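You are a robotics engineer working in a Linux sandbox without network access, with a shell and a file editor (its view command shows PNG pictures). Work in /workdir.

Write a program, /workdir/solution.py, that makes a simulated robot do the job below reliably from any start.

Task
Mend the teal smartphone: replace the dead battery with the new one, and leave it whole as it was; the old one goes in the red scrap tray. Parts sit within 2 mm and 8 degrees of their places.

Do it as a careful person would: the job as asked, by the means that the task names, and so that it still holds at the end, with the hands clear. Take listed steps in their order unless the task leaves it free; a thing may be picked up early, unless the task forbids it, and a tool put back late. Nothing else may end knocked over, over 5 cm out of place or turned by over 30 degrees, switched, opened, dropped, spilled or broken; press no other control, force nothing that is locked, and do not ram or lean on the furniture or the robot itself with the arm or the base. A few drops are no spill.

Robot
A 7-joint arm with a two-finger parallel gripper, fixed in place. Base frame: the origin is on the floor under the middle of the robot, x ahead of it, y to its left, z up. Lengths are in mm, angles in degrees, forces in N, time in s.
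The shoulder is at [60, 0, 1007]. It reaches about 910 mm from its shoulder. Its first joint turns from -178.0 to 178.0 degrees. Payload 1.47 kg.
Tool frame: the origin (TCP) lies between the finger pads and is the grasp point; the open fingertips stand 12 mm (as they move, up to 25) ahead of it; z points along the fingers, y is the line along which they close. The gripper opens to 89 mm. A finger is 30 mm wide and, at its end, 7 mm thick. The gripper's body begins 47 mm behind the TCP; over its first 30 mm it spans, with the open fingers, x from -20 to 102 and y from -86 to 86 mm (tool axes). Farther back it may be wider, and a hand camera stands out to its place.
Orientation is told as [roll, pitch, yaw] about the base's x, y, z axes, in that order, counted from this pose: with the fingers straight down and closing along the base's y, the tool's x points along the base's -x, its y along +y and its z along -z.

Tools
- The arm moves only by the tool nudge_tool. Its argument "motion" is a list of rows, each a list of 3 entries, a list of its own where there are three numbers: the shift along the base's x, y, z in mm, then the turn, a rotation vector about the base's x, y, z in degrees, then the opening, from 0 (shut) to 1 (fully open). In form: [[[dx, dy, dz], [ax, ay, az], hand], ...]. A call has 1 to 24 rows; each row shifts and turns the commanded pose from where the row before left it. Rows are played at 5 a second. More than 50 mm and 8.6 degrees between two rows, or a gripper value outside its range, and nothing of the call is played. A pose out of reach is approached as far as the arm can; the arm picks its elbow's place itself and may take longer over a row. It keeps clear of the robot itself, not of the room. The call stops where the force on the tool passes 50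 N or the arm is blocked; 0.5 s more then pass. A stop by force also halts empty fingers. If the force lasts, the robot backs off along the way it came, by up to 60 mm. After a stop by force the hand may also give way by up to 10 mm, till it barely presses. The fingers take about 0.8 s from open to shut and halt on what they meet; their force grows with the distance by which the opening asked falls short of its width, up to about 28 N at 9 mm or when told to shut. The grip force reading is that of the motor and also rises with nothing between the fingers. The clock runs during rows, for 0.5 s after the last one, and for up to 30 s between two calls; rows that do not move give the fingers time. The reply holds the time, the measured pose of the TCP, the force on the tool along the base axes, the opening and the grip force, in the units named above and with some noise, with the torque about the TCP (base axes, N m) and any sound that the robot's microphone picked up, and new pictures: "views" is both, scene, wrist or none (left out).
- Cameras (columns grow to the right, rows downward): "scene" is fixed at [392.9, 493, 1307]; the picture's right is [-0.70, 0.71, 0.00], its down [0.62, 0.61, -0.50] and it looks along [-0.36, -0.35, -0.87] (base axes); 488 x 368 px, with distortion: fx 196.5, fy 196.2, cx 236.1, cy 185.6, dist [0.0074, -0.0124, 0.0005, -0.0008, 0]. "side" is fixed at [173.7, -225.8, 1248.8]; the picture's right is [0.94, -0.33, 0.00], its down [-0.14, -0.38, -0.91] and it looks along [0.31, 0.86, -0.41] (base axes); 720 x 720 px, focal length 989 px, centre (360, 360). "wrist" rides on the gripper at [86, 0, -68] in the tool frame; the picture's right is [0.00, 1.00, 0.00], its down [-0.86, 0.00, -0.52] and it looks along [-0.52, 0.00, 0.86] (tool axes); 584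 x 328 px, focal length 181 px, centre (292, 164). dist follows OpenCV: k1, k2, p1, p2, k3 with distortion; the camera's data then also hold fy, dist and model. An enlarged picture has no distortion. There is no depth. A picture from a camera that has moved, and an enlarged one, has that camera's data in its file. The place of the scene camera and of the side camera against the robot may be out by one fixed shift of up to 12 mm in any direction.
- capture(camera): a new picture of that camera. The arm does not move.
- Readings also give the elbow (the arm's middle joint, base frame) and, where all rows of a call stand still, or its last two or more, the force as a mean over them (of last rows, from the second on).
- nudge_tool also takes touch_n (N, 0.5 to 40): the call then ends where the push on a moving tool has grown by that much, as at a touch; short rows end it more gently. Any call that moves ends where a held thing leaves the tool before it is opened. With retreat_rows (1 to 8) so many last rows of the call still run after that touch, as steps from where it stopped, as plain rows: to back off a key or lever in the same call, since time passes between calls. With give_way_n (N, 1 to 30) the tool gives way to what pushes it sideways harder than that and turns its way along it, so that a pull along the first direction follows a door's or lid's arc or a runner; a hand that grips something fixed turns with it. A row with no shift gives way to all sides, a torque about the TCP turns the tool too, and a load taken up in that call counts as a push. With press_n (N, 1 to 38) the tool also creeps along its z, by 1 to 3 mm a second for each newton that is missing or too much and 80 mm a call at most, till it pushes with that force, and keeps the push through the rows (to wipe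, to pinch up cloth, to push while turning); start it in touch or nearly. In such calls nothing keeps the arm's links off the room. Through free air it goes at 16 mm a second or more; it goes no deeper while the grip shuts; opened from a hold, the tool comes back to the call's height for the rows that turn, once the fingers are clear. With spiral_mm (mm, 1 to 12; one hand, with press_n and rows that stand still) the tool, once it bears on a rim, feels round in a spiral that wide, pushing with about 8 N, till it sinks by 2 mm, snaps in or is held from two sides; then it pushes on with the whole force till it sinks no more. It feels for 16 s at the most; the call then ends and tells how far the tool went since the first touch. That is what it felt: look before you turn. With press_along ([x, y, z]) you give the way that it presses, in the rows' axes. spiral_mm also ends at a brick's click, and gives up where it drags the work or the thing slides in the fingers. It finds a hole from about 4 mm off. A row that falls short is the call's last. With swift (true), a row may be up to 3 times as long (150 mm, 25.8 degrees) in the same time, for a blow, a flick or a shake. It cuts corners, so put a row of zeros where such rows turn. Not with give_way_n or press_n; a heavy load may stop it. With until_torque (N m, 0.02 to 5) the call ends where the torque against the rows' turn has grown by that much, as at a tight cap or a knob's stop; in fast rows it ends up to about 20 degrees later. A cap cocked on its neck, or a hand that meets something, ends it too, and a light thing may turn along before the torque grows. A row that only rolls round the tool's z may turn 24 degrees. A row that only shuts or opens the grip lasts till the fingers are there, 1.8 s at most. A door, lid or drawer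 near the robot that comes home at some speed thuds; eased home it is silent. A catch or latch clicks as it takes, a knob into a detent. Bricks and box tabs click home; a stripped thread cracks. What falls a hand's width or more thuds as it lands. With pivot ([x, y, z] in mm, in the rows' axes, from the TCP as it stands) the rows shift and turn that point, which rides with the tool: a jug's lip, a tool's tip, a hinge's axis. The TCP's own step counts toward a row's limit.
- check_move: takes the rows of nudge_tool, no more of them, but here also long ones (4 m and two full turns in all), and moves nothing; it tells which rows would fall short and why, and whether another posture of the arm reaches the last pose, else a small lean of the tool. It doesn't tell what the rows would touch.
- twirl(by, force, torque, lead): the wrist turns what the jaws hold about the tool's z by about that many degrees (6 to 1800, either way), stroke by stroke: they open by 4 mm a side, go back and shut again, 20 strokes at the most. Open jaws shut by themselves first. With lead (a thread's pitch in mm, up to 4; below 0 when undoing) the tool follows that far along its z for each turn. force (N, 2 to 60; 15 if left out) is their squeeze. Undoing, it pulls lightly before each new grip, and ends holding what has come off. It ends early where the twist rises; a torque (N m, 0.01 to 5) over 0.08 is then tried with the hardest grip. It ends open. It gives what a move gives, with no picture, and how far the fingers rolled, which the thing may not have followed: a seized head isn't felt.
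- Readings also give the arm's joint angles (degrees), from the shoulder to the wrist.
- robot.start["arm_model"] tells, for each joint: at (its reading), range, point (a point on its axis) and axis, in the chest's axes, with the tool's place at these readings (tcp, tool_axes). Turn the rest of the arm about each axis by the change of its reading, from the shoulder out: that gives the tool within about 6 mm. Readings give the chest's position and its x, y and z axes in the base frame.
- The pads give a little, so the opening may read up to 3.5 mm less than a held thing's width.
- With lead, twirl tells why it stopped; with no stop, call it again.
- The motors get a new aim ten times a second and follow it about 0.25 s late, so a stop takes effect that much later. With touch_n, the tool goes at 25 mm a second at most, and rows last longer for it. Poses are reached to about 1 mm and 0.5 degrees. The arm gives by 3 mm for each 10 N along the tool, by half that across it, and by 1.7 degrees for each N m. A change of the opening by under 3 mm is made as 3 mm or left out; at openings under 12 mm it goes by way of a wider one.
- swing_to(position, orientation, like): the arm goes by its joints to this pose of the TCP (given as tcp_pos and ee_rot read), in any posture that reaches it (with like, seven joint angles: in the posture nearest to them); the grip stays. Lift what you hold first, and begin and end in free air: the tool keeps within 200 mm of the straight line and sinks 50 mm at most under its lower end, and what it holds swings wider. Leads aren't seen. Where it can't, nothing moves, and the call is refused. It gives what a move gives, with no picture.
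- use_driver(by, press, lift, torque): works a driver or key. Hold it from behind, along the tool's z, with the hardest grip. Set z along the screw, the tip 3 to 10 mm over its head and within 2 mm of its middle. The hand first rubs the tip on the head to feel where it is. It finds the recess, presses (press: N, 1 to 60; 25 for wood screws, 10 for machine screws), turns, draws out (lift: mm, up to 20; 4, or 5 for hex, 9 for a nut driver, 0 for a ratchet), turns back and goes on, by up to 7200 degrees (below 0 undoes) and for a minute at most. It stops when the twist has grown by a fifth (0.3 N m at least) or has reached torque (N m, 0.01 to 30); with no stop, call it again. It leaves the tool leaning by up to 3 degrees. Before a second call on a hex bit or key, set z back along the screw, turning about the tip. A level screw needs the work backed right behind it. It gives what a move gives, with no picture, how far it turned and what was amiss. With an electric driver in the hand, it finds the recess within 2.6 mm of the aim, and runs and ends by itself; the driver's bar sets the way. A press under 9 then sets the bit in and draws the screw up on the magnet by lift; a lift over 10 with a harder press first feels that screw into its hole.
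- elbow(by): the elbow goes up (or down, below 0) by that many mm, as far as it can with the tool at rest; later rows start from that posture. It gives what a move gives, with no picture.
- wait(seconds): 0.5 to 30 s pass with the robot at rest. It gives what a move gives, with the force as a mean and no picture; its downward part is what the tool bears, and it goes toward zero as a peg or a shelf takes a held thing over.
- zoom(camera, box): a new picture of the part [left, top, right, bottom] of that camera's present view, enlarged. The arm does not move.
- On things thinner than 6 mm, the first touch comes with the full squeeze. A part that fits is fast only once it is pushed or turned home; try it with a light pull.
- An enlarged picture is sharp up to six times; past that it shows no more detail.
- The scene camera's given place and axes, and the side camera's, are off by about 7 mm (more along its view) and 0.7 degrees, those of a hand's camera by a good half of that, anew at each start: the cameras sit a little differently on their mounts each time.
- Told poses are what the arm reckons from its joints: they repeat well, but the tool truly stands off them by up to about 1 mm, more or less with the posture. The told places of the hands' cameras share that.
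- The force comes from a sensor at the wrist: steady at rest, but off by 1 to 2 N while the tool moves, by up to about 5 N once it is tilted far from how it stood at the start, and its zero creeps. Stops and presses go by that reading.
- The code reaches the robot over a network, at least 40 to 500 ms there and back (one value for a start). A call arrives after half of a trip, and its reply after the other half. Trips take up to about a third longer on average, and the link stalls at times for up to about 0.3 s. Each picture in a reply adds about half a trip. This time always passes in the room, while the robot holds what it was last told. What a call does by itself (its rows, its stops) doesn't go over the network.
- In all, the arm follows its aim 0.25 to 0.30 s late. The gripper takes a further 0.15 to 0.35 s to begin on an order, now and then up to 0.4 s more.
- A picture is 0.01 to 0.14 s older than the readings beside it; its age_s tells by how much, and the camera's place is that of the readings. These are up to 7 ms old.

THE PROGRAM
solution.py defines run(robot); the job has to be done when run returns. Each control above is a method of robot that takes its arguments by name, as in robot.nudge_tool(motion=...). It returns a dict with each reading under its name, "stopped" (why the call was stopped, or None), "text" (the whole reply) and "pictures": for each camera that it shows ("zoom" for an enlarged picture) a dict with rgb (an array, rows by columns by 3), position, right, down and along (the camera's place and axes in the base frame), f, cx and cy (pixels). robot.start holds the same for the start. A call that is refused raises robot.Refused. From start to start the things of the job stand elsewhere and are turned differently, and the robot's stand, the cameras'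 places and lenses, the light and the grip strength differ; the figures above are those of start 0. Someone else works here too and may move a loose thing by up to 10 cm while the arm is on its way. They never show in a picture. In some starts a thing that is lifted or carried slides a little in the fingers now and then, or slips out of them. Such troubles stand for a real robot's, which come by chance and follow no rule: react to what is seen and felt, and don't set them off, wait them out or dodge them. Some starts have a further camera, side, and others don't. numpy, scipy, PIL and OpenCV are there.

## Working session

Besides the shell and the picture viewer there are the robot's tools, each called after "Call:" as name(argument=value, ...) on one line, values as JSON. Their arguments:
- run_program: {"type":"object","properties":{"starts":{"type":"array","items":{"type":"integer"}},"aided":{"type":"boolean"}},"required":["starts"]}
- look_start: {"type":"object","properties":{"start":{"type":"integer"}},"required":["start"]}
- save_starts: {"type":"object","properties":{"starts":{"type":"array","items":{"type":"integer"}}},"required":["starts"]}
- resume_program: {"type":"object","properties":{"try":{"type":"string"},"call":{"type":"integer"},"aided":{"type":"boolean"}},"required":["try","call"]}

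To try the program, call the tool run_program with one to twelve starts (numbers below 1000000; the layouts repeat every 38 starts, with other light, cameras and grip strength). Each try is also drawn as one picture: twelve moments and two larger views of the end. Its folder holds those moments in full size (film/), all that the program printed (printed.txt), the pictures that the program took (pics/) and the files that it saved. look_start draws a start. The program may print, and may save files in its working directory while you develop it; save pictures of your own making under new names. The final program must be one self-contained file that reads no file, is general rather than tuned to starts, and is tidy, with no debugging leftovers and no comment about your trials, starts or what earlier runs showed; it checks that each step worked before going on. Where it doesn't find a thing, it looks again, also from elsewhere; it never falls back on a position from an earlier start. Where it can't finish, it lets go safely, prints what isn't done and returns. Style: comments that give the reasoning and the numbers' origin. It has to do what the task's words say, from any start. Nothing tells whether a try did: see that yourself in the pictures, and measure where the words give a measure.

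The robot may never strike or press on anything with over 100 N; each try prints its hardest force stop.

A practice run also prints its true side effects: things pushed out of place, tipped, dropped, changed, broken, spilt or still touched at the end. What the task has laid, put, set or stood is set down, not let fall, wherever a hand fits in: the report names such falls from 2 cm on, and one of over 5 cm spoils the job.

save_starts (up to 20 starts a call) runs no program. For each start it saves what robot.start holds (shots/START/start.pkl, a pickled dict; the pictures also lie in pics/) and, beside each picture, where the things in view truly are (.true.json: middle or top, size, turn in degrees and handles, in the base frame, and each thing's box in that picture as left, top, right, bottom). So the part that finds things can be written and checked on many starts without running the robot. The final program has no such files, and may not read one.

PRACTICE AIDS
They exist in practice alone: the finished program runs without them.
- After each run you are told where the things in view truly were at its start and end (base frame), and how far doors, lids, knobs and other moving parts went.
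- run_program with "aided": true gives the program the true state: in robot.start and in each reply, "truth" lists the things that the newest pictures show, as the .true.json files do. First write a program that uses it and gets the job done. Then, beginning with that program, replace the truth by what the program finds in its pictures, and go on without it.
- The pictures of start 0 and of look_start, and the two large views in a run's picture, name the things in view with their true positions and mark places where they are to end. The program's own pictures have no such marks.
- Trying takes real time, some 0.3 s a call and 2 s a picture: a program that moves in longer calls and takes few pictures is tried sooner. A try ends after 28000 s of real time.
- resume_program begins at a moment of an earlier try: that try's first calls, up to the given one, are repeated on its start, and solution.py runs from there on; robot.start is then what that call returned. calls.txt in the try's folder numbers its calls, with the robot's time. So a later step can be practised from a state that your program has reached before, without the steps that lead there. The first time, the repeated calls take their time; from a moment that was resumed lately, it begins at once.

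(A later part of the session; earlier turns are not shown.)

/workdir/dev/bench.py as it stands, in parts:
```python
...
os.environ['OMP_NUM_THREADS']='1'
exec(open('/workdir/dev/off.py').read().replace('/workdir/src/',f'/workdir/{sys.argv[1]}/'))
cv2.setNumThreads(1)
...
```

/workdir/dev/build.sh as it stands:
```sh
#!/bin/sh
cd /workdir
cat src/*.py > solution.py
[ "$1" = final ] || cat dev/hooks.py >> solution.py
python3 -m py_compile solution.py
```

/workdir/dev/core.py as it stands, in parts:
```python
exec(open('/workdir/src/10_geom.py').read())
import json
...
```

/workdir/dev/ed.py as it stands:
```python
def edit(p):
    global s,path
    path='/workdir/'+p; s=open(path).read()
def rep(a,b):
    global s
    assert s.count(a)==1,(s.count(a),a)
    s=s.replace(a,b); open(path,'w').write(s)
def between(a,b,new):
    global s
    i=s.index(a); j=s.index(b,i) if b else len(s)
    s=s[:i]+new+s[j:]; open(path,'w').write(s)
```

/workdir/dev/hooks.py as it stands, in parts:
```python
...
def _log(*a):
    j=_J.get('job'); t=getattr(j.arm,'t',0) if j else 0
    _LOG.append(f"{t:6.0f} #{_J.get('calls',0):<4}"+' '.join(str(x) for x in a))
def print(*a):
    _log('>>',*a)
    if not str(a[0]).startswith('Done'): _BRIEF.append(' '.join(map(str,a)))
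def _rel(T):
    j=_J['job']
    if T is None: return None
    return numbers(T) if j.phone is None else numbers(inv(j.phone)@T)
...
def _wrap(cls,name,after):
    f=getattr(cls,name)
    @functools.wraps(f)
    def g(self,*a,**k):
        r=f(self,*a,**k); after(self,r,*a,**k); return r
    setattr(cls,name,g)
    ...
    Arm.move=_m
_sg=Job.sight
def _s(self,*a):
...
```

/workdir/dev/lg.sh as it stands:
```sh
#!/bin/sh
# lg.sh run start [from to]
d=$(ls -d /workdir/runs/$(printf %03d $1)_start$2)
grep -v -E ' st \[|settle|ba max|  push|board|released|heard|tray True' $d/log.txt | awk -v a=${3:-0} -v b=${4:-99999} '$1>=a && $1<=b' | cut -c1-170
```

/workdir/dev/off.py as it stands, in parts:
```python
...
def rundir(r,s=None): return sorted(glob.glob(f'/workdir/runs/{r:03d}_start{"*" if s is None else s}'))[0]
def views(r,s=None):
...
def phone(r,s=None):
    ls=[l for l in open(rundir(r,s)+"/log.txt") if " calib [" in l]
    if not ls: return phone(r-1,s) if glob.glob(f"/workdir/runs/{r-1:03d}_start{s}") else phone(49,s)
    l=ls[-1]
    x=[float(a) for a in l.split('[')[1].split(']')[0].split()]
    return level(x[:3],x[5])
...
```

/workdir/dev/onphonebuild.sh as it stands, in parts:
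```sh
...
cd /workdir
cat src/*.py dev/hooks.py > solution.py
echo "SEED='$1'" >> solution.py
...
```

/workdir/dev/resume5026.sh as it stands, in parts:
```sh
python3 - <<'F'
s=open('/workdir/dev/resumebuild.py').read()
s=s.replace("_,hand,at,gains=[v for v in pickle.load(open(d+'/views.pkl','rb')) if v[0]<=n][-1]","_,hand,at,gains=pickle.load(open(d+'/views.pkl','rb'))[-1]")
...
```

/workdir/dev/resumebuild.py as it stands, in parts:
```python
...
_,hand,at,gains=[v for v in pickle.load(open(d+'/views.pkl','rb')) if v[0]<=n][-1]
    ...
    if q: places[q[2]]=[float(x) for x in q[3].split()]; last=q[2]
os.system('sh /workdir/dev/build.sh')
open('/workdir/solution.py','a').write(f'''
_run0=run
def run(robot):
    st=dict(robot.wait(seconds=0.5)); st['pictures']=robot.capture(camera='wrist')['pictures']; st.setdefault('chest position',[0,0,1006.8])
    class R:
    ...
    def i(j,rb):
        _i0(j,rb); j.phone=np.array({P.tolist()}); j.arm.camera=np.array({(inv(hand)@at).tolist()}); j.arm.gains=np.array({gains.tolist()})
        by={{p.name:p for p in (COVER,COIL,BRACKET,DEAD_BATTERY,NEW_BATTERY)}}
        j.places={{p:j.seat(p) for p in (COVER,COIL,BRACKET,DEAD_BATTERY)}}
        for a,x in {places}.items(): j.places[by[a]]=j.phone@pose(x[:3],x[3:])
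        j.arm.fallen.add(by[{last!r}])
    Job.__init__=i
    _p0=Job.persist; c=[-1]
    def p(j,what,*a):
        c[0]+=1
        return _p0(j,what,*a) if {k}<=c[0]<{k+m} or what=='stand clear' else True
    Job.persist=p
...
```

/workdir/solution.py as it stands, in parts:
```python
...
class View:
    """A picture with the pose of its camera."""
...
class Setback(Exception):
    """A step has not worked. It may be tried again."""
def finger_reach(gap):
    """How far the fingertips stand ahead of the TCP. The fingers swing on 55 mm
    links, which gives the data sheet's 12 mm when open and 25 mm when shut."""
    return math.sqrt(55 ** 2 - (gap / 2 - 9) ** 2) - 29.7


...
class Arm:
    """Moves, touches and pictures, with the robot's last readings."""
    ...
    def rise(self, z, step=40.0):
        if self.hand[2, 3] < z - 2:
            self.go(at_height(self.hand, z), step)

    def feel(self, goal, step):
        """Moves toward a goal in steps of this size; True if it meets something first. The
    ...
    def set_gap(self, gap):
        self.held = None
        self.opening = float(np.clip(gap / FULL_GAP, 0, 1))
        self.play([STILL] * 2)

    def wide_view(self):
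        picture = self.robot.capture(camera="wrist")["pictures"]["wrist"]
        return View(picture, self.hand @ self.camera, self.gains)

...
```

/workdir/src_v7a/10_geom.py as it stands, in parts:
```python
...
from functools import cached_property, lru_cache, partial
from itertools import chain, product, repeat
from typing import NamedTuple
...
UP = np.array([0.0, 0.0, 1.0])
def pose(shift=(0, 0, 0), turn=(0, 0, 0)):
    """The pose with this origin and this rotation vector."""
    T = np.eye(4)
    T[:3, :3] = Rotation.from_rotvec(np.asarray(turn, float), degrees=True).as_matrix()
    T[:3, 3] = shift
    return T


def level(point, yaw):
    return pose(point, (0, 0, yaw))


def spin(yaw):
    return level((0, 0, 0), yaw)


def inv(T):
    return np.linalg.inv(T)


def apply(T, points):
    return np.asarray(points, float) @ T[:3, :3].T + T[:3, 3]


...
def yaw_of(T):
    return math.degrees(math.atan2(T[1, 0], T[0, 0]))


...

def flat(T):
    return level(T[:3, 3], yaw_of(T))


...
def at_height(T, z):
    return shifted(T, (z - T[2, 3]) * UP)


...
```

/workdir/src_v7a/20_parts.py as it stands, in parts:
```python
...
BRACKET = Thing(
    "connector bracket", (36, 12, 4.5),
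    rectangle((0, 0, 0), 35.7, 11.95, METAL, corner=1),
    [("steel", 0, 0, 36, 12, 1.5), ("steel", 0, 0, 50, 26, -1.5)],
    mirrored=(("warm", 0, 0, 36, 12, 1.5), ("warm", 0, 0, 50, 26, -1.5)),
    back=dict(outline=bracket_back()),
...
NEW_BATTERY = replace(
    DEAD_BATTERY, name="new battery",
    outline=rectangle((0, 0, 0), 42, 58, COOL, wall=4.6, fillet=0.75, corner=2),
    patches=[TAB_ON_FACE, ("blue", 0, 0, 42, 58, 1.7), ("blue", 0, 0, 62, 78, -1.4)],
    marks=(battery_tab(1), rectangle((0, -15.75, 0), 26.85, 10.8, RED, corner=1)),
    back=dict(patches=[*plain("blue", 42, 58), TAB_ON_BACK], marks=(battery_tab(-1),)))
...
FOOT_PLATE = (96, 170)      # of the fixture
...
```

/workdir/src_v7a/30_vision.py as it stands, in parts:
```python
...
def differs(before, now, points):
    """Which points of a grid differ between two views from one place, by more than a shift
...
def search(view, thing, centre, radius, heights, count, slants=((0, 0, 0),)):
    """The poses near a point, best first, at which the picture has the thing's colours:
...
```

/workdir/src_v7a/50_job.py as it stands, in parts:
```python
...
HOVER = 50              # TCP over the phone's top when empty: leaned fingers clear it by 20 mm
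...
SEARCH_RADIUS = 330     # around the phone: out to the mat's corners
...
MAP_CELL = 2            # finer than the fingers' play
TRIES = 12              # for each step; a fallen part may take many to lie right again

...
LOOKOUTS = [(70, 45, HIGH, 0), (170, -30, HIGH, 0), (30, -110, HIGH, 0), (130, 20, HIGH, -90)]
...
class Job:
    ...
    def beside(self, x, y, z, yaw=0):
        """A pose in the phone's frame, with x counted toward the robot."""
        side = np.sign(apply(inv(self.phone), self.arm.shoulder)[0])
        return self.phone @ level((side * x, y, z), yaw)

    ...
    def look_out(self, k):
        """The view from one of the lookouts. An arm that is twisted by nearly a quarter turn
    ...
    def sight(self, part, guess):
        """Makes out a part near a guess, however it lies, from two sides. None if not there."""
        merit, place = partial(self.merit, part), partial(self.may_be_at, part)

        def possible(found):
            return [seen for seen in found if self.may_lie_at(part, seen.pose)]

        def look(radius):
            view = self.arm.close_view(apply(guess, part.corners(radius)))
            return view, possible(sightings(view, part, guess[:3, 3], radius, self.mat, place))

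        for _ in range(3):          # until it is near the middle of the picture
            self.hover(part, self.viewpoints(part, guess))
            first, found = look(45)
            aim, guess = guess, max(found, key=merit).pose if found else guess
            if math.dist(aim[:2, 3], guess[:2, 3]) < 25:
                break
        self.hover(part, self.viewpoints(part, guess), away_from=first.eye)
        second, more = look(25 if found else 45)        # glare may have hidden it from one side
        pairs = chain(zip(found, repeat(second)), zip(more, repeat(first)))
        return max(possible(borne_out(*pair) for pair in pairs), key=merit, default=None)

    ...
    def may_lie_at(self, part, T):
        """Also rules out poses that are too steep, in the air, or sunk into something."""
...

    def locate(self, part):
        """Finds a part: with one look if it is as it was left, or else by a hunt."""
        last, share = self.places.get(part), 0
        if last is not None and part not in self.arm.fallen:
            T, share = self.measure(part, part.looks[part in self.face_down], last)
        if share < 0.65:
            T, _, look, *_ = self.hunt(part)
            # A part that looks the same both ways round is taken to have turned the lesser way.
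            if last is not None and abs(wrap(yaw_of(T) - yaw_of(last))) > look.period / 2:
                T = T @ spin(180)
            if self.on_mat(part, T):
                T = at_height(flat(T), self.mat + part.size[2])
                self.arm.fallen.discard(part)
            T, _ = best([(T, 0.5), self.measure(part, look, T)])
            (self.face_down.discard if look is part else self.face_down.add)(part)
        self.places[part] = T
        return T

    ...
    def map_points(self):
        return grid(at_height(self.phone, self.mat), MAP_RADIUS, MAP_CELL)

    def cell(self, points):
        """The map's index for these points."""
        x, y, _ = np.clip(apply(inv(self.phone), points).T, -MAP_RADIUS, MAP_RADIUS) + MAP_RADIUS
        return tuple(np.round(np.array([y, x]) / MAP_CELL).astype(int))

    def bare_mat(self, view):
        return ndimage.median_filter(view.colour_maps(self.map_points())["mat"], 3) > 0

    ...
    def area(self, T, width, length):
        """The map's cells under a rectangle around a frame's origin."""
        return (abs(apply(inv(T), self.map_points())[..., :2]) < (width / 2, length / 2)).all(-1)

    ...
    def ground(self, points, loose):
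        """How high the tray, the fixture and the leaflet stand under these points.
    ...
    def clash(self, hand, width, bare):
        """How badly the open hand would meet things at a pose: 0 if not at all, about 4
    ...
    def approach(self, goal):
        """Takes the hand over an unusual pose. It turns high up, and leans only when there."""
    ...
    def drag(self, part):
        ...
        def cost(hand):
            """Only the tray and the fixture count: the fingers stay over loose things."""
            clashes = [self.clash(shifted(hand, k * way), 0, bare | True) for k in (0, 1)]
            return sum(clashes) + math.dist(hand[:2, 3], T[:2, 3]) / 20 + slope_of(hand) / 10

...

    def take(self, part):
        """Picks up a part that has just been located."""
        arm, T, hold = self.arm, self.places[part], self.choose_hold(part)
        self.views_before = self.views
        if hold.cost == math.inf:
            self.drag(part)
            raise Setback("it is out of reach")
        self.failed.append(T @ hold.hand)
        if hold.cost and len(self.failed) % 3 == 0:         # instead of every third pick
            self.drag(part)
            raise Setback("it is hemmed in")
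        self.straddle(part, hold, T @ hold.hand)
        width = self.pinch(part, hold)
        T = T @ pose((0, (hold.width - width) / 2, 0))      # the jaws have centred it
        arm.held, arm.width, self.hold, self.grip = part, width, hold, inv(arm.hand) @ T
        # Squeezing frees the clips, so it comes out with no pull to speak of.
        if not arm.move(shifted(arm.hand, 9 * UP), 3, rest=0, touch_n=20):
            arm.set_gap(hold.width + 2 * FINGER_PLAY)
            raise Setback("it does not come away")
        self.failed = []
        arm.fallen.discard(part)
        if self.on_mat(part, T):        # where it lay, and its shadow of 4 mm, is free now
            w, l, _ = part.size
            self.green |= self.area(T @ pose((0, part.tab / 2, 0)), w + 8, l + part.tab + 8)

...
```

```bash
cd /workdir && for d in 037_start40 045_start5 045_start59 052_start13 052_start6; do echo == $d; grep -n -E "t(8[5-9]|9[0-5])$" runs/$d/log.txt | head -2 | cut -c1-170; n=$(grep -n -E "t(8[5-9]|9[0-5])$" runs/$d/log.txt | head -1 | cut -d: -f1); sed -n "$((n-6)),$((n-1))p" runs/$d/log.txt | cut -c1-150; tail -2 runs/$d/log.txt | cut -c1-150; done; grep -c "slipped" runs/0[3-6]*/log.txt | awk -F: '{s+=$2} END {print s}'; grep -l "not to be seen" runs/0[4-6]*/log.txt
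```

```text
== 037_start40
111:   607 #411 measure connector bracket [-17.6  12.2   0.4  -3.7  -0.4 -85.2] q0.42 n 2 T[-18, 9, 3] y-86 t90
112:   628 #420 sight connector bracket [ -7.4 -28.9 -15.6  -0.    0.   -0.3] q0.59 m0.51  n 283 T[-18, 9, 3] y-86 t90
   562 #382 HOLD connector bracket turn 270 [0. 0.] cost 4.0 slope 3
   581 #395   settle [-0.3   0.35 -0.08 -0.28 -0.16 -0.07] F [0.2 0.1 0.2]
   585 #398 straddle [-0.8  -0.11  0.26  0.12  0.14 -0.09] F [0.  0.  0.3]
   587 #399   shut 4.3
   589 #400 >> Setback (refit the connector bracket): the fingers did not close on it
   602 #409 tray True [-155.11   58.43  -14.     -0.01    0.     -0.03] (1.0, 1.0, 6, 0.65)
  1649 #965 >> Done: refit the cover
  1651 #966 >> Done: stand clear
== 045_start5
44:   184 #132 sight connector bracket [  9.8  39.5 -26.7 -15.7 -52.3   9.7] q0.45 m0.41  n 402 T[66, 0, -30] y163 t90
45:   218 #142 sight connector bracket [ 24.   -8.5  -6.6 -48.2 -29.   95.8] q0.63 m0.49  n 186 T[66, 0, -30] y163 t90
   136 #108 heard pop
   136 #108   shut 0 36.0 [1.56 0.92 0.34]
   137 #109 picked connector bracket [-0.17  0.09 -0.49  0.11  0.26  0.  ] 36.0
   139 #111 DROP [ 35.  12.  10.   0.  -0. -13.]
   145 #114 >> Setback (take out the connector bracket): it slipped out of the fingers
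   156 #124 tray True [-154.2    59.74  -14.      0.01   -0.      0.09] (1.0, 1.0, 6, 0.67)
  2647 #870 >> Done: take out the connector bracket
  2649 #871 >> Done: stand clear
== 045_start59
56:   326 #172 sight connector bracket [ 9.7 47.5  1.7 -2.  47.8 -4.5] q0.54 m0.47  n 297 T[-64, 19, -34] y91 t90
57:   355 #179 sight connector bracket [ -7.3  45.6 -34.4  -0.   -0.    0.2] q0.36 m0.43  n 275 T[-64, 19, -34] y91 t90
   284 #152   shut 0 36.0 [-0.2   0.18  0.54]
   286 #153 heard pop
   286 #153 picked connector bracket [-0.15 -0.69 -0.77  0.09  0.09  0.11] 36.0
   289 #155 DROP [-30.  30.   9.   0.  -0.   3.]
   295 #158 >> Setback (take out the connector bracket): it slipped out of the fingers
   307 #167 tray True [-120.41   45.61  -13.98    0.01    0.01   89.28] (0.97, 0.97, 6, 0.54)
  4721 #1328>> Not done: take out the connector bracket; put the dead battery in the scrap tray; fit the new battery; refit the connector bracket; ref
  4723 #1329>> Done: stand clear
== 052_start13
45:   199 #130 sight connector bracket none at [-29.  28. -35.] n 144 T[-65, 16, -33] y-120 t90
46:   246 #146 sight connector bracket [-114.7  -65.8   -4.9  -34.1  -45.7  -15.8] q0.32 m0.34  n 208 T[-65, 16, -33] y-120 t90
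   157 #109   shut 0 36.0 [-0.19 -0.32 -0.39]
   159 #110 heard pop
   159 #110 picked connector bracket [-0.02  0.01 -0.38 -0.01  0.    0.21] 36.0
   163 #112 DROP [-29.  28.  10.   0.  -0. -73.]
   169 #115 >> Setback (take out the connector bracket): it slipped out of the fingers
   183 #125 tray True [-138.98   35.16  -13.98    0.02    0.02   77.24] (0.83, 0.83, 6, 0.5)
  1983 #753 >> Not done: take out the connector bracket; put the dead battery in the scrap tray; fit the new battery; refit the connector bracket; ref
  1989 #754 >> Done: stand clear
== 052_start6
44:   182 #135 sight connector bracket [ -1.1 -22.4  -4.7  -5.  -23.7   1.6] q0.50 m0.42  n 243 T[57, -13, -34] y-95 t90
45:   213 #148 sight connector bracket [ -0.4 -22.7  -7.  -11.1 -28.5   1.1] q0.52 m0.43  n 235 T[57, -13, -34] y-95 t90
   136 #111   shut 0 36.0 [-0.1   0.36  0.18]
   138 #112 heard pop
   138 #112 picked connector bracket [-0.15 -0.08 -0.07 -0.4  -0.26 -0.17] 36.0
   142 #114 DROP [ 31. -25.  10.  -0.  -0. -78.]
   147 #117 >> Setback (take out the connector bracket): it slipped out of the fingers
   159 #127 tray True [-155.04   59.82  -14.      0.      0.01    0.01] (1.0, 1.0, 6, 0.54)
  1893 #802 >> Not done: take out the connector bracket; put the dead battery in the scrap tray; fit the new battery; refit the connector bracket; ref
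  1895 #803 >> Done: stand clear
337
runs/045_start59/log.txt
runs/050_start99/log.txt
runs/052_start13/log.txt
runs/052_start6/log.txt
runs/053_start23/log.txt
runs/054_start25/log.txt
runs/055_start25/log.txt
runs/065_start707/log.txt
```

```bash
cd /workdir && cat > /tmp/c2.py <<'EOF'
exec(open('/workdir/dev/off.py').read())
import re,os
from multiprocessing import Pool
class FakeArm(Arm):
    def __init__(s): s.shoulder=np.array([60,0,1007.]); s.fallen=set()
def lookouts(j,V):
    out=[]; ks=sorted(V)
    for i,n in enumerate(ks[:-2]):
        if all(math.dist(V[ks[i+k]].hand[:3,3],j.beside(*LOOKOUTS[k])[:3,3])<12 and V[ks[i+k]].focal<200 for k in range(3)): out.append((n,[V[ks[i+k]] for k in range(3)]))
    return out
def changes(self, part):
    layers = np.array([self.map_points() + z * UP for z in range(4, 45, 8)])
    votes = np.mean([[differs(before, now, points) for points in layers] for before, now in zip(self.views_before, self.views)], axis=0)
    blur = math.sqrt(part.size[0] * part.size[1]) / 3 / MAP_CELL
    score = ndimage.gaussian_filter(votes ** 2 * ~self.off_mat, (0, blur, blur))
    for _ in range(3):
        point = layers[np.unravel_index(score.argmax(), score.shape)]
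        yield apply(inv(self.phone),point).round().astype(int).tolist(), round(float(score.max()),2)
        score[np.linalg.norm((layers - point)[..., :2], axis=-1) < max(part.size) / 2] = 0
def off(self):
    self.green = np.any([self.bare_mat(view) for view in self.views], axis=0)
    labels, _ = ndimage.label(self.green | self.area(self.phone, *np.add(FOOT_PLATE, 30)))
    mat = np.uint8(labels == labels[self.cell(self.phone[:3, 3])])
    whole = cv2.fillConvexPoly(0 * mat, cv2.convexHull(cv2.findNonZero(mat)), 1)
    self.off_mat = ~ndimage.binary_erosion(whole, iterations=2)
def one(a):
    r,s,part=a; out=[]
    try:
        j=Job.__new__(Job); j.arm=FakeArm(); j.phone=phone(r,s); j.tray=None; j.places={}
        V=views(r,s); S=lookouts(j,V); L=open(rundir(r,s)+'/log.txt').read().split('\n')
        ev=[(int(re.search(r'#(\d+)',l)[1]),l) for l in L if '#' in l]
        k=0
        for (n0,a),(n1,b) in zip(S,S[1:]):
            sb=[l.split('): ')[-1] for n,l in ev if n0<n<n1 and 'Setback' in l and part.name in l]
            if not sb: continue
            tr=[l.split('T[')[-1] for n,l in ev if n>n1 and 'T[' in l and part.name in l][:1]
            j.views_before,j.views=a,b; off(j)
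            out.append(f'{r} {s} {n1} {sb[-1][:22]:22} {tr} {list(changes(j,part))}'); k+=1
            if k>3: break
    except Exception as e: out.append(f'{r} {s} {e!r}')
    return out
jobs=[(65,707,NEW_BATTERY)]+[(r,s,BRACKET) for r,s in ((64,700),(45,5),(45,59),(52,13),(52,6),(64,703),(64,705),(64,704),(50,99),(53,23),(54,25))]
for a in jobs:
    for l in one(a): print(l)
EOF
python3 /tmp/c2.py; nproc
```

```text
65 707 269 it slipped out of the  ['-72, -43, -18] y-42 t90'] [([-172, -92, -35], 0.89), ([-70, -44, -35], 0.71), ([-164, -64, -11], 0.69)]
65 707 346 it is not to be seen   ['-72, -43, -18] y-42 t90'] [([220, -96, 5], 0.39), ([220, -66, 5], 0.38), ([220, -126, 5], 0.38)]
65 707 437 it is not to be seen   ['-72, -43, -18] y-42 t90'] [([220, -114, 5], 0.09), ([220, -84, 5], 0.09), ([220, -144, 5], 0.09)]
65 707 529 it is not to be seen   ['-72, -43, -18] y-42 t90'] [([220, -118, 5], 0.13), ([220, -88, 5], 0.11), ([228, -146, -11], 0.1)]
64 700 127 it slipped out of the  ['4, 26, -2] y-68 t5'] [([12, 20, -35], 0.37), ([-6, 22, -11], 0.25), ([28, 10, -27], 0.19)]
64 700 158 the fingers do not clo ['68, 21, -37] y85 t0'] [([64, 14, -35], 0.74), ([8, 16, -3], 0.41), ([64, 32, -35], 0.37)]
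64 700 313 it slipped out of the  ['0, 27, -2] y90 t4'] [([64, 14, -35], 0.71), ([2, 16, -11], 0.48), ([66, 32, -35], 0.36)]
64 700 355 the fingers do not get ['0, 27, -2] y90 t4'] [([-224, -100, -35], 0.05), ([-214, -84, -19], 0.05), ([-204, -68, -3], 0.04)]
45 5 119 it slipped out of the  ['66, 0, -30] y163 t90'] [([68, 2, -35], 0.8), ([52, 12, -19], 0.56), ([-2, 28, -3], 0.35)]
45 5 257 the arm does not reach ['66, 0, -30] y163 t90'] [([66, -168, -3], 0.14), ([152, -162, 5], 0.12), ([226, -126, 5], 0.1)]
45 5 565 the fingers do not get ['66, 0, -30] y163 t90'] [([198, -150, 5], 0.26), ([212, -162, -11], 0.25), ([186, -136, 5], 0.25)]
45 5 649 the fingers do not clo ['66, 0, -30] y163 t90'] [([188, -158, 5], 0.11), ([228, -140, -3], 0.11), ([222, -112, 5], 0.11)]
45 59 163 it slipped out of the  ['-64, 19, -34] y91 t90'] [([4, 26, -3], 0.31), ([222, -112, 5], 0.3), ([-14, 30, 5], 0.27)]
45 59 364 the fingers do not get ['-64, 19, -34] y91 t90'] [([226, -68, -3], 0.28), ([212, -56, 5], 0.26), ([234, -86, -11], 0.24)]
45 59 552 something is in the fi ['-64, 19, -34] y91 t90'] [([234, -86, -11], 0.67), ([228, -122, -11], 0.66), ([216, -108, -3], 0.62)]
45 59 763 the fingers do not get ['-64, 19, -34] y91 t90'] [([232, -148, -19], 0.27), ([222, -90, -3], 0.26), ([206, -80, 5], 0.24)]
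52 13 121 it slipped out of the  ['-65, 16, -33] y-120 t90'] [([-68, 16, -35], 0.65), ([-4, 24, -3], 0.49), ([14, 22, -19], 0.42)]
52 13 264 it is not to be seen   ['-65, 16, -33] y-120 t90'] [([134, -166, -3], 0.22), ([118, -142, 5], 0.22), ([52, -164, 5], 0.2)]
52 13 315 the fingers do not clo ['-65, 16, -33] y-120 t90'] [([-134, -40, -19], 0.94), ([-152, -34, -19], 0.92), ([-172, -34, -27], 0.89)]
52 13 487 something is in the fi ['-65, 16, -33] y-120 t90'] [([112, -134, -3], 0.64), ([132, -162, -35], 0.63), ([102, -118, 5], 0.6)]
52 6 123 it slipped out of the  ['57, -13, -34] y-95 t90'] [([52, -2, -27], 0.53), ([6, 24, -19], 0.46), ([52, -20, -27], 0.44)]
52 6 257 the fingers do not get ['57, -13, -34] y-95 t90'] [([220, -120, 5], 0.44), ([218, -102, 5], 0.44), ([220, -138, 5], 0.44)]
52 6 355 it is not to be seen   ['57, -13, -34] y-95 t90'] [([-158, 6, -19], 0.08), ([-178, 6, -19], 0.07), ([6, -66, -35], 0.05)]
52 6 527 the fingers do not clo ['57, -13, -34] y-95 t90'] [([226, -122, -11], 0.07), ([204, -104, 5], 0.07), ([214, -148, -3], 0.07)]
64 703 150 it slipped out of the  ['1, 28, 0] y-40 t2'] [([-12, 26, -3], 0.21), ([12, 18, -3], 0.21), ([30, 14, -35], 0.13)]
64 703 324 it slipped out of the  ['9, 34, -2] y-90 t5'] [([92, 14, -35], 0.76), ([74, 18, -27], 0.41), ([106, 2, -35], 0.3)]
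64 703 352 the fingers do not get ['9, 34, -2] y-90 t5'] [([4, -62, -3], 0.05), ([134, -154, -11], 0.04), ([14, -80, -35], 0.04)]
64 703 380 the fingers do not get ['9, 34, -2] y-90 t5'] [([-102, -164, -19], 0.1), ([-120, -164, -19], 0.1), ([6, -166, -19], 0.1)]
64 705 111 it slipped out of the  ['-7, 8, -3] y-80 t5'] [([-4, 0, -3], 0.53), ([-4, 18, -3], 0.34), ([14, 12, -27], 0.29)]
64 705 143 the fingers do not clo ['-7, 18, -3] y-83 t5'] [([-6, -6, 5], 0.33), ([-6, 30, -3], 0.17), ([8, -18, -19], 0.09)]
64 705 176 the fingers do not clo ['-7, 18, -3] y-87 t5'] [([-94, -14, -19], 0.08), ([-112, -16, -19], 0.04), ([228, -94, 5], 0.04)]
64 705 201 it is hemmed in        ['-7, 18, -3] y-87 t5'] [([46, -170, -3], 0.34), ([28, -168, -3], 0.32), ([232, -68, -11], 0.29)]
64 704 127 it slipped out of the  ['-8, 36, -1] y-102 t11'] [([6, 28, -3], 0.29), ([-10, 38, 5], 0.23), ([24, 22, -19], 0.18)]
64 704 155 the fingers do not get ['-8, 36, -1] y-102 t11'] [([-8, -22, -3], 0.05), ([-152, -98, -27], 0.05), ([-2, -78, -19], 0.05)]
64 704 187 the fingers do not get ['-8, 36, -1] y-102 t11'] [([-10, -22, -3], 0.04), ([-4, -78, -19], 0.03), ([14, -86, -27], 0.03)]
64 704 211 it is hemmed in        ['-6, 36, -3] y-105 t6'] [([-4, -22, -3], 0.04), ([-10, -46, -11], 0.04), ([2, 12, -19], 0.03)]
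50 99 40 it is hemmed in        ['-48, -10, -29] y-109 t48'] [([-66, 6, -27], 0.75), ([-40, -10, -27], 0.74), ([-76, 22, -35], 0.51)]
50 99 227 it is not to be seen   ['-48, -10, -29] y-109 t48'] [([182, -126, -19], 0.44), ([194, -146, -35], 0.44), ([220, -120, 5], 0.44)]
50 99 352 it is not to be seen   ['-48, -10, -29] y-109 t48'] [([226, -116, 5], 0.11), ([228, -98, 5], 0.11), ([232, -134, -3], 0.11)]
50 99 406 the fingers do not clo ['-48, -10, -29] y-109 t48'] [([234, -122, 5], 0.27), ([236, -96, -3], 0.26), ([222, -84, 5], 0.22)]
53 23 141 it slipped out of the  ['-31, -23, -29] y-88 t180'] [([-34, -20, -27], 0.6), ([228, -148, -11], 0.47), ([228, -128, -3], 0.46)]
53 23 282 the fingers do not clo ['-31, -8, -29] y-89 t180'] [([-34, -32, -27], 0.4), ([-34, 4, -27], 0.38), ([218, -62, 5], 0.11)]
53 23 460 the fingers do not get ['-31, -8, -29] y-89 t180'] [([-164, -102, -19], 0.03), ([4, 2, -35], 0.03), ([10, -20, -3], 0.02)]
53 23 681 it is hemmed in        ['-31, -8, -29] y-89 t180'] [([0, -62, -3], 0.05), ([-162, -102, -19], 0.04), ([16, -76, -27], 0.04)]
54 25 92 it is not to be seen   ['-35, 19, -29] y-92 t180'] [([68, -124, -27], 0.05), ([72, -168, -35], 0.05), ([162, -174, -19], 0.05)]
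54 25 145 it is not to be seen   ['-35, 19, -29] y-92 t180'] [([218, -48, 5], 0.17), ([236, -50, -11], 0.15), ([224, -90, -11], 0.14)]
54 25 213 it is not to be seen   ['-35, 19, -29] y-92 t180'] [([-40, -168, -11], 0.04), ([-50, -152, 5], 0.04), ([-26, -180, -27], 0.02)]
54 25 270 it is not to be seen   ['-35, 19, -29] y-92 t180'] [([182, -130, -35], 0.44), ([190, -148, -35], 0.44), ([178, -112, -35], 0.44)]
2
```

```bash
cd /workdir && python3 - <<'EOF'
exec(open('/workdir/dev/ed.py').read())
edit('src/10_geom.py')
rep('from itertools import chain, product, repeat','from itertools import chain, groupby, product, repeat')
rep('''def flat(T):''','''def gap_between(T, other):
    """The level distance between two frames' origins."""
    return math.dist(T[:2, 3], other[:2, 3])


def flat(T):''')
edit('src/50_job.py')
rep('''TRIES = 12 ''','''STRAY = 120             # a part is moved or falls by 100 mm at most
TRIES = 12 ''')
between('    def changes(self, part):','    def locate(self, part):','''    def changes(self, part):
        """Up to three places near where a part last was that have changed since the last pick.
        Only at a thing's true height do all lookouts agree on it, so the votes are squared."""
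        if part not in self.places or not self.views_before:
            return
        layers = np.array([self.map_points() + z * UP for z in range(4, 45, 8)])
        votes = np.mean([[differs(before, now, points) for points in layers]
                         for before, now in zip(self.views_before, self.views)], axis=0)
        blur = math.sqrt(part.size[0] * part.size[1]) / 3 / MAP_CELL
        score = ndimage.gaussian_filter(votes ** 2 * ~self.off_mat, (0, blur, blur))
        score *= np.linalg.norm((layers - self.places[part][:3, 3])[..., :2], axis=-1) < STRAY
        for _ in range(3):
            if score.max() > (1 / len(self.views)) ** 2:        # more than one lookout's word
                point = layers[np.unravel_index(score.argmax(), score.shape)]
                yield level(point, yaw_of(self.phone))
                score *= np.linalg.norm((layers - point)[..., :2], axis=-1) > max(part.size) / 2

    def candidates(self, part):
        """Places to try: where it last was, where something has changed, then whatever looks
        like it from where the hand is and from each lookout."""
        views = (self.look_out(k) for k in range(len(LOOKOUTS)))
        if part in self.places:
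            yield self.places[part]
            views = chain([self.arm.wide_view()], views)
        yield from (T for T in self.changes(part) if self.may_lie_at(part, T))
        heights = self.mat + part.size[2] + np.array([0, 16, 32])       # mat to open phone
        for view in views:
            for look in part.looks:
                found = search(view, look, self.phone[:3, 3], SEARCH_RADIUS, heights, 4)
                yield from [T for T in found if self.may_lie_at(part, T)][:4]

    def hunt(self, part):
        """The first clear sighting of a part. Failing that, the best of the fair ones near where
        it last was, for look-alikes are everywhere. A part that stands on its edge cannot be made
        out from above; it shows only as a change that no sighting explains."""

        def promise(seen):
            """Three failed picks at a place outweigh any lead that a fair sighting can have."""
            misses = sum(gap_between(seen.pose, hand) < 30 for hand in self.failed)
            return seen.share - 0.06 * misses

        tried, fair = [], []
        for guess in self.candidates(part):
            if any(gap_between(guess, T) < 15 for T in tried):
                continue
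            tried.append(guess)
            with suppress(Setback):         # the arm does not get to every place
                if seen := self.sight(part, guess):
                    if seen.share > 0.68:
                        return seen
                    way = gap_between(self.places.get(part, guess), seen.pose)
                    if seen.share > 0.52 and way < STRAY:
                        fair.append(seen)
        changes = list(self.changes(part))
        if changes and not any(gap_between(T, seen.pose) < 15 for T in changes for seen in fair):
            self.views_before = self.views
            for T in changes:
                self.brush(part, T)
            raise Setback("it may be standing on its edge")
        if not fair:
            raise Setback("it is not to be seen")
        return max(fair, key=promise)

''')
rep('''    def take(self, part):''','''    def brush(self, part, T):
        """Passes the shut fingers crosswise over a place, away from the phone. At three quarters
        of a part's width they clear what lies flat, but topple the part if it stands on edge."""
        arm, reach = self.arm, max(part.size) / 2 + 12
        tips = self.ground(T[None, :3, 3], 0)[0] + 0.75 * min(part.size[:2])
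        bare = self.green | self.off_mat | self.area(T, *[max(part.size) + 8] * 2)
        for turn in (0, -90):
            middle = at_height(T, tips + finger_reach(0)) @ spin(turn)
            line = [middle @ pose((x, 0, 0)) for x in np.linspace(-reach, reach, 21)]
            pieces = groupby(line, key=lambda hand: self.clash(hand, 0, bare) == 0)
            if way := max((list(piece) for free, piece in pieces if free), key=len, default=None):
                start, end = sorted((way[0], way[-1]), key=partial(gap_between, self.phone))
                arm.rise(self.top + HOVER)
                self.approach(start)
                arm.set_gap(0)
                if not arm.feel(start, 5):
                    arm.feel(end, 5)

    def take(self, part):''')
rep('if math.dist(aim[:2, 3], guess[:2, 3]) < 25:','if gap_between(aim, guess) < 25:')
rep('math.dist(hand[:2, 3], T[:2, 3]) / 20','gap_between(hand, T) / 20')
edit('dev/hooks.py')
rep("_sg=Job.sight","""if hasattr(Job,'brush'):
    _fl=Arm.feel
    def _f(self,goal,step):
        r=_fl(self,goal,step)
        if sys._getframe(1).f_code.co_name=='brush': _log('  brush to',_rel(goal).round(1),'at',_rel(self.hand)[:3].round(1),'touch',r,'F',self.force)
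        return r
    Arm.feel=_f
    _wrap(Job,'brush',lambda j,r,p,T:_log('BRUSHED',_rel(T)[:3].round()))
_sg=Job.sight""")
edit('dev/resumebuild.py')
rep("os.system('sh","""import base64,zlib
class _J: beside=Job.beside; phone=P; arm=type('A',(),dict(shoulder=np.array([60,0,1007.])))
V=views(r,s); ks=sorted(V); VB=None
for i,c in enumerate(ks[:-2]):
    if c<n and all(math.dist(V[ks[i+q]].hand[:3,3],_J().beside(*LOOKOUTS[q])[:3,3])<12 and V[ks[i+q]].focal<200 for q in range(3)): VB=[V[ks[i+q]] for q in range(3)]
blob=base64.b64encode(zlib.compress(pickle.dumps([dict(v.__dict__,rgb=v.rgb.round().astype(np.uint8)) for v in VB]))).decode()
os.system('sh""")
rep("        j.arm.fallen.add(by[{last!r}])\n","""        j.arm.fallen.add(by[{last!r}])
        import base64,zlib
        for d in pickle.loads(zlib.decompress(base64.b64decode({blob!r}))):
            v=View.__new__(View); v.__dict__=dict(d,rgb=d['rgb'].astype(np.float32)); j.views_before.append(v)
        if len(sys_argv)>6: j.places[by[{last!r}]]=j.phone@level([float(a) for a in sys_argv[6].split(',')],0)
""")
rep("_run0=run\n","_run0=run\nsys_argv={sys.argv!r}\n")
EOF
grep -n "math.dist" src/*.py; python3 dev/resumebuild.py 65 707 263 6 1 -53,-37,-34 && ls -la solution.py
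```

```text
src/10_geom.py:74:    return math.dist(T[:2, 3], other[:2, 3])
src/50_job.py:206:            apart = math.dist((hand @ arm.camera)[:3, 3], away_from) > 55
src/50_job.py:691:        leaving = self.hold.cost == 0 and math.dist(here[:3, 3], self.seat(part)[:3, 3]) < 25
src/50_job.py:747:            if self.see_tray(self.arm.wide_view()) and math.dist(self.tray[:2, 3], aim) < 10:
-rw-r--r-- 1 agent agent 1340503 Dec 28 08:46 solution.py
```

Call:
resume_program(try="065_start707", call=263, aided=true)

```text
start 707: the program ran to its end; ended at 1013 s after 269 calls; force stops 0; side effects: none; picture: runs/066_start707/film.png
truly, at the start (base frame, mm): new battery middle [290.0, 254.0, 754.0], turned 83.0 degrees; smartphone cover middle [353.0, 438.0, 775.0], turned 45.0 degrees; red scrap tray top [233.0, 395.0, 744.0], turned -145.0 degrees; battery rest middle [296.0, 253.0, 746.0], turned 83.0 degrees; scrap tray middle [233.0, 395.0, 752.0], turned -145.0 degrees
truly, at the end (base frame, mm): new battery middle [358.0, 435.0, 773.0], turned 45.0 degrees; coil plate middle [422.0, 524.0, 743.0], turned 45.0 degrees; connector bracket middle [332.0, 337.0, 742.0], turned -14.0 degrees; smartphone cover middle [501.0, 450.0, 744.0], turned 45.0 degrees; dead battery middle [232.0, 394.0, 746.0], turned -55.0 degrees; red scrap tray top [233.0, 395.0, 744.0], turned -145.0 degrees; scrap tray middle [233.0, 395.0, 752.0], turned -145.0 degrees; smartphone leaflet middle [164.0, 607.0, 873.0], turned 47.0 degrees; battery rest middle [296.0, 253.0, 746.0], turned 83.0 degrees; polishing cloth middle [582.0, 689.0, 758.0], its own corners [[637.0, 677.0, 741.0], [625.0, 756.0, 751.0], [454.0, 685.0, 741.0], [596.0, 628.0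, 741.0]], 24% lying open
truly, parts that move: door lever turns from 0 (shut) to 40 (open) degrees: -0 at the start, -0 to -0 on the way, -0 at the end
it may be standing on its edge | it slipped out of the fingers cpu 224
```

```bash
cd /workdir && sh dev/lg.sh 66 707 | head -70; python3 dev/resumebuild.py 64 700 384 7 1
```

```text
   415 #18  sight new battery [-75.  -56.5  -1.5  19.   46.7  38.7] q0.25 m0.26 DOWN n 253 T[-72, -43, -18] y-42 t90
   438 #23  sight new battery none at [-164.  -82.  -27.] n 0 T[-72, -43, -18] y-42 t90
   455 #27  sight new battery none at [-148. -108.  -35.] n 0 T[-72, -43, -18] y-42 t90
   475 #31  sight new battery [ -79.1  -52.6  -22.3   15.2    5.3 -163.4] q0.28 m0.24 DOWN n 341 T[-72, -43, -18] y-42 t90
   499 #35  sight new battery [-73.4 -43.8   5.2  41.5 -35.8 -56.9] q0.35 m0.28  n 330 T[-72, -43, -18] y-42 t90
   534 #43  sight new battery [-63.2 -39.   -8.4  63.4  41.  128. ] q0.32 m0.23  n 291 T[-72, -43, -18] y-42 t90
   552 #47  sight new battery none at [ 90. -19. -34.] n 352 T[-72, -43, -18] y-42 t90
   577 #53  sight new battery none at [ 74.  -3. -34.] n 352 T[-72, -43, -18] y-42 t90
   607 #60  sight new battery none at [136. -19. -34.] n 352 T[-72, -43, -18] y-42 t90
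   632 #64  sight new battery none at [111. -32. -34.] n 352 T[-72, -43, -18] y-42 t90
   664 #72  sight new battery none at [-310.  105.  -34.] n 176 T[-72, -43, -18] y-42 t90
   683 #79    brush to [-123.   -82.    17.1    0.     0.    -0. ] at [-123.   -81.    17.9] touch False F [-0.1 -0.2 -0.1]
   687 #80    brush to [-205.   -82.    17.1    0.     0.    -0. ] at [-204.8  -81.9   18. ] touch False F [-0.3  0.2 -0.2]
   699 #88    brush to [-164.   -41.    17.1    0.     0.   -90. ] at [-164.3  -41.1   16.6] touch False F [-0.3  0.4 -0.4]
   703 #89    brush to [-164.  -123.    17.1    0.     0.   -90. ] at [-163.5 -123.4   16.7] touch False F [-0.1  0.  -0.3]
   703 #89  BRUSHED [-164.  -82.  -27.]
   714 #96    brush to [-107.  -108.    17.1    0.     0.    -0. ] at [-107.1 -108.3   17.7] touch False F [-0.1  0.2 -0.4]
   718 #97    brush to [-189.  -108.    17.1    0.     0.    -0. ] at [-189.4 -108.4   17.8] touch False F [ 0.   0.1 -0.3]
   728 #104   brush to [-148.   -67.    17.1    0.     0.   -90. ] at [-147.7  -66.5   16.6] touch False F [ 0.2  0.4 -0.2]
   732 #105   brush to [-148.  -149.    17.1    0.     0.   -90. ] at [-148.3 -149.3   17. ] touch False F [ 0.   0.4 -0.4]
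   732 #105 BRUSHED [-148. -108.  -35.]
   743 #112   brush to [-43.4 -46.   17.1   0.    0.   -0. ] at [-42.8 -45.4  17.7] touch False F [ 0.2 -0.1  0. ]
   746 #113   brush to [-109.   -46.    17.1    0.     0.    -0. ] at [-109.6  -46.7   17.4] touch False F [ 0.1  0.2 -0.2]
   758 #121   brush to [-68.   -5.   17.1   0.    0.  -90. ] at [-68.3  -5.3  16.9] touch False F [ 0.2  0.3 -0.2]
   762 #122   brush to [-68.  -87.   17.1   0.    0.  -90. ] at [-68.1 -86.9  16.9] touch False F [0.1 0.3 0. ]
   762 #122 BRUSHED [-68. -46. -35.]
   762 #122 >> Setback (fit the new battery): it may be standing on its edge
   800 #138 sight new battery [-106.   -56.5  -31.1    2.1   -6.2    8.5] q1.00 m0.95  n 594 T[-107, -49, -33] y8 t7
   812 #140 measure new battery [-105.6  -56.6  -31.     2.1   -6.2    8.4] q0.93 n 2 T[-107, -49, -33] y8 t7
   812 #141 HOLD new battery turn 0 [15.  0.] cost 4.2 slope 7
   830 #155 straddle [ 0.08  0.25 -0.61  0.32 -0.16 -0.  ] F [-0.1  0.  -0.4]
   831 #156   shut 43 42.8 [-0.13  0.15 -0.36]
   834 #157   shut 0 42.0 [-0.3   0.19  0.76]
   835 #158 picked new battery [-0.36 -0.05  0.51  0.09  0.06  0.06] 42.0
   835 #158 spot for new battery [ 104.   100.   -34.4   -0.    -0.  -180. ]
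   838 #160 STOP stopped in row 2: the held thing left the tool; the commanded pose is now the measured one
   839 #161 >> Setback (fit the new battery): it slipped out of the fingers
   869 #179 sight new battery [-104.7  -55.2  -30.6    2.4   -5.    -2.3] q0.94 m0.89  n 420 T[-104, -48, -33] y-2 t6
   882 #181 measure new battery [-103.9  -54.8  -30.5    2.4   -5.1   -2.4] q0.90 n 2 T[-104, -48, -33] y-2 t6
   882 #182 HOLD new battery turn 0 [15.  0.] cost 4.2 slope 6
   898 #194 straddle [ 0.46  0.02 -1.7   0.26 -0.07 -0.15] F [ 0.   0.1 -0.2]
   899 #195   shut 43 42.8 [-0.11  0.15 -0.4 ]
   901 #196   shut 0 42.0 [-0.12  0.14 -0.25]
   902 #197 picked new battery [-0.44 -0.11  1.77 -0.26  0.07  0.15] 42.0
   902 #197 spot for new battery [ 104.   100.   -34.4   -0.    -0.  -180. ]
   938 #213 sight new battery [103.5 101.  -34.8   0.1   0.1 179.9] q0.96 m0.96  n 426 T[104, 95, -37] y-180 t0
   950 #215 measure new battery [103.2 101.1 -34.4   0.    0.  179.8] q0.92 n 2 T[104, 95, -37] y-180 t0
   964 #227   shut 43 42.8 [-0.1   0.34 -0.09]
   966 #228   shut 0 42.0 [-0.1   0.31 -0.06]
   967 #229 picked new battery [-0.16  0.27  0.29  0.02  0.09 -0.16] 42.0
   975 #234 grip new battery [ 0.09 -0.25  0.22  0.01 -0.13 -0.19] [0.87] 42.0
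   996 #254 measure new battery [ -0.4 -12.6  -3.6  -0.   -0.    0.1] q0.91 n 2 T[-1, -5, -6] y0 t0
  1007 #262 touch 0.2 F [-0.04 -0.45 -0.22]
  1007 #262 >> Done: fit the new battery
  1013 #267 >> Done: stand clear
```

Call:
resume_program(try="064_start700", call=384, aided=true)

```text
start 700: the program ran to its end; ended at 1291 s after 290 calls; force stops 0; side effects: none; picture: runs/067_start700/film.png
truly, at the start (base frame, mm): new battery middle [294.0, 369.0, 754.0], turned 46.0 degrees; smartphone cover middle [353.0, 580.0, 775.0], turned 45.0 degrees; red scrap tray top [227.0, 517.0, 744.0], turned 31.0 degrees; battery rest middle [299.0, 365.0, 746.0], turned 46.0 degrees; scrap tray middle [227.0, 517.0, 752.0], turned 31.0 degrees
truly, at the end (base frame, mm): new battery middle [358.0, 576.0, 773.0], turned 45.0 degrees; coil plate middle [484.0, 529.0, 743.0], turned 60.0 degrees; connector bracket middle [334.0, 599.0, 775.0], turned -135.0 degrees; smartphone cover middle [359.0, 439.0, 744.0], turned 45.0 degrees; dead battery middle [234.0, 522.0, 746.0], turned -59.0 degrees; red scrap tray top [227.0, 517.0, 744.0], turned 31.0 degrees; scrap tray middle [227.0, 517.0, 752.0], turned 31.0 degrees; smartphone leaflet middle [150.0, 744.0, 873.0], turned 45.0 degrees; battery rest middle [299.0, 365.0, 746.0], turned 46.0 degrees; polishing cloth middle [582.0, 831.0, 758.0], its own corners [[637.0, 819.0, 741.0], [625.0, 898.0, 751.0], [454.0, 826.0, 741.0], [596.0, 770.0, 741.0]], 24% lying open
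truly, parts that move: door lever turns from 0 (shut) to 40 (open) degrees: -0 at the start, -0 to -0 on the way, -0 at the end
it may be standing on its edge | the fingers do not close on it cpu 177
```

```bash
cd /workdir && sh dev/lg.sh 67 700 | grep -v "none at" | head -70; cat dev/slipbuild.sh; cat dev/edgebuild.sh; cat dev/edge.py 2>/dev/null
```

```text
   664 #12  sight connector bracket [14.6 54.  -5.6 -0.   0.  92.1] q0.33 m0.42  n 193 T[-7, 28, 2] y87 t90
   690 #19  sight connector bracket [ 13.9  67.9 -11.7   0.    0.   -0.1] q0.42 m0.43  n 275 T[-7, 28, 2] y87 t90
   829 #56  sight connector bracket [ 2.7 48.7 -1.3 -0.  -0.   1. ] q0.53 m0.49  n 194 T[-7, 28, 2] y87 t90
   916 #82  sight connector bracket [-222.6 -102.1  -11.4   86.    -2.8 -156.8] q0.35 m0.27 DOWN n 45 T[-7, 28, 2] y87 t90
   975 #102   brush to [-30.   18.   25.6   0.    0.    0. ] at [-30.3  17.6  24.7] touch False F [-0.3  0.1  0.4]
   987 #105   brush to [30.  18.  25.6  0.   0.   0. ] at [29.2 18.4 25.6] touch False F [-0.2  0.1  0.3]
  1000 #113   brush to [  0.  -12.   25.6   0.    0.  -90. ] at [  0.3 -12.1  25.4] touch False F [-0.4  0.1  0.2]
  1010 #116   brush to [  0.   48.   25.6   0.    0.  -90. ] at [ 0.6 48.2 25.8] touch False F [-0.3  0.2  0.3]
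  1010 #116 BRUSHED [ 0. 18. -3.]
  1022 #124   brush to [24.  36.  27.6  0.   0.   0. ] at [24.5 36.3 28.2] touch False F [-0.4  0.1  0.4]
  1026 #125   brush to [-36.   36.   27.6   0.    0.    0. ] at [-37.1  36.3  28.2] touch False F [-0.5  0.4 -0.1]
  1038 #133   brush to [ -6.    6.   27.6   0.    0.  -90. ] at [-6.4  5.7 27.6] touch False F [-0.4  0.1  0.4]
  1041 #134   brush to [ -6.   66.   27.6   0.    0.  -90. ] at [-6.1 66.3 27.8] touch False F [-0.1  0.   0. ]
  1041 #134 BRUSHED [-6. 36.  5.]
  1053 #142   brush to [12. 14. 30.  0.  0.  0.] at [11.4 14.5 29.8] touch False F [-0.1  0.3  0.1]
  1056 #143   brush to [-48.  14.  30.   0.   0.   0.] at [-47.5  13.8  30. ] touch False F [-0.2  0.5  0.5]
  1068 #151   brush to [-18. -16.  30.   0.   0. -90.] at [-18.3 -16.2  29.4] touch False F [-0.4  0.1  0.4]
  1071 #152   brush to [-18.  44.  30.   0.   0. -90.] at [-18.7  44.7  29.6] touch False F [-0.3  0.1  0.2]
  1071 #152 BRUSHED [-18.  14.  -3.]
  1071 #152 >> Setback (refit the connector bracket): it may be standing on its edge
  1095 #165 sight connector bracket [ 7.6 33.5  2.4 -0.  -0.  88.4] q0.79 m0.64  n 226 T[7, 33, -2] y90 t5
  1102 #167 measure connector bracket [  8.   33.2   2.4   0.   -0.  -92. ] q0.71 n 2 T[7, 33, -2] y90 t5
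  1102 #168 HOLD connector bracket turn 0 [0. 0.] cost 4.0 slope 0
  1117 #177 straddle [ 0.11 -0.16 -2.59 -0.22 -0.41 -0.07] F [-0.6  0.   0.3]
  1118 #178   shut 37 37.2 [-0.35 -0.2   0.81]
  1120 #179   shut 0 0.0 [ 1.04 -1.51  4.53]
  1122 #180   shut 45.0 44.8 [-0.26  0.22  0.85]
  1122 #180 >> Setback (refit the connector bracket): the fingers do not close on it
  1145 #193 sight connector bracket [ 7.8 35.7 -0.3 -8.5  4.9 89.4] q0.86 m0.63  n 233 T[8, 35, -2] y89 t5
  1153 #195 measure connector bracket [  7.4  36.1  -0.3  -4.9  -8.5 -89.5] q0.68 n 2 T[8, 35, -2] y89 t5
  1153 #196 HOLD connector bracket turn 270 [22.  0.] cost 4.5 slope 9
  1170 #206 straddle [-0.03 -0.46 -2.01 -0.07 -0.37 -0.08] F [-0.2  0.1  2.5]
  1172 #207   shut 13 13.2 [-0.83 -0.41  3.04]
  1173 #208   shut 0 12.0 [-0.96  0.2   1.45]
  1175 #209 picked connector bracket [-0.13  0.52  2.17  0.55 -0.07 -0.02] 12.0
  1175 #209 spot for connector bracket [ -20.  -140.   -34.5    0.     0.   -45. ]
  1205 #224 sight connector bracket [ -19.5 -141.4  -34.5   -0.    -0.1  -44.3] q1.00 m0.75  n 243 T[-20, -141, -37] y136 t0
  1214 #226 measure connector bracket [ -19.7 -141.1  -34.5   -0.     0.   -44.3] q1.00 n 2 T[-20, -141, -37] y136 t0
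  1232 #242   shut 37 36.9 [-0.51  0.36  0.39]
  1234 #243   shut 0 36.0 [-0.52  0.35  0.43]
  1235 #244 picked connector bracket [-0.16 -0.22 -0.07 -0.21  0.09  0.01] 36.0
  1242 #249 grip connector bracket [-0.16 -0.35 -0.03 -0.37  0.09 -0.04] [0.82] 36.0
  1275 #276 measure connector bracket [-0.4 26.8 -1.8 -0.   0.  -0.2] q0.89 n 2 T[0, 27, -4] y-180 t0
  1285 #283 touch -0.34 F [ 0.2  -0.12  0.61]
  1285 #283 >> Done: refit the connector bracket
  1291 #288 >> Done: stand clear
#!/bin/sh
# slipbuild.sh seed chance most lo hi
cd /workdir
cat src/*.py dev/hooks.py > solution.py
echo "SEED='$1'; CHANCE=$2; MOST=$3; OUT=IN=($4,$5); ONLY='$6'" >> solution.py
cat dev/slips.py >> solution.py
python3 -m py_compile solution.py
#!/bin/sh
cd /workdir
cat src/*.py dev/hooks.py > solution.py
echo "SEED='$1'; EDGE=$2" >> solution.py
cat dev/edge.py >> solution.py
python3 -m py_compile solution.py

# ===== practice only: drop the bracket on the phone or at its edge; stop once it is parked =====
import random
_E={'done':False}
_take=Job.take
def _t(self,part):
    _take(self,part)
    if part is BRACKET and not _E['done']:
        _E['done']=True
        rng=random.Random(str(self.robot.start['joint angles'])+SEED)
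        if rng.random()<EDGE: x,y,yaw=rng.choice((-1,-1,1))*rng.uniform(26,40),rng.uniform(-30,40),rng.choice((-90,-90,-90,rng.uniform(-90,30)))
        else: x,y,yaw=rng.uniform(-20,20),rng.uniform(-20,40),rng.uniform(-90,0)
        self.carry(part,self.phone@level((x,y,0),yaw))
        _log('DROP',_rel(self.arm.hand@self.grip).round()); _BRIEF.append(f'[drop {x:.0f} {y:.0f} {yaw:.0f}]')
        self.robot.nudge_tool(motion=[[[0,0,0],[0,0,0],min(1,(self.arm.width+8)/FULL_GAP)]]*3)
        self.arm.play([STILL]*3)
Job.take=_t
_persist=Job.persist
def _ps(self,what,*a):
    if 'battery' in what or 'refit' in what: return True
    return _persist(self,what,*a)
Job.persist=_ps
```

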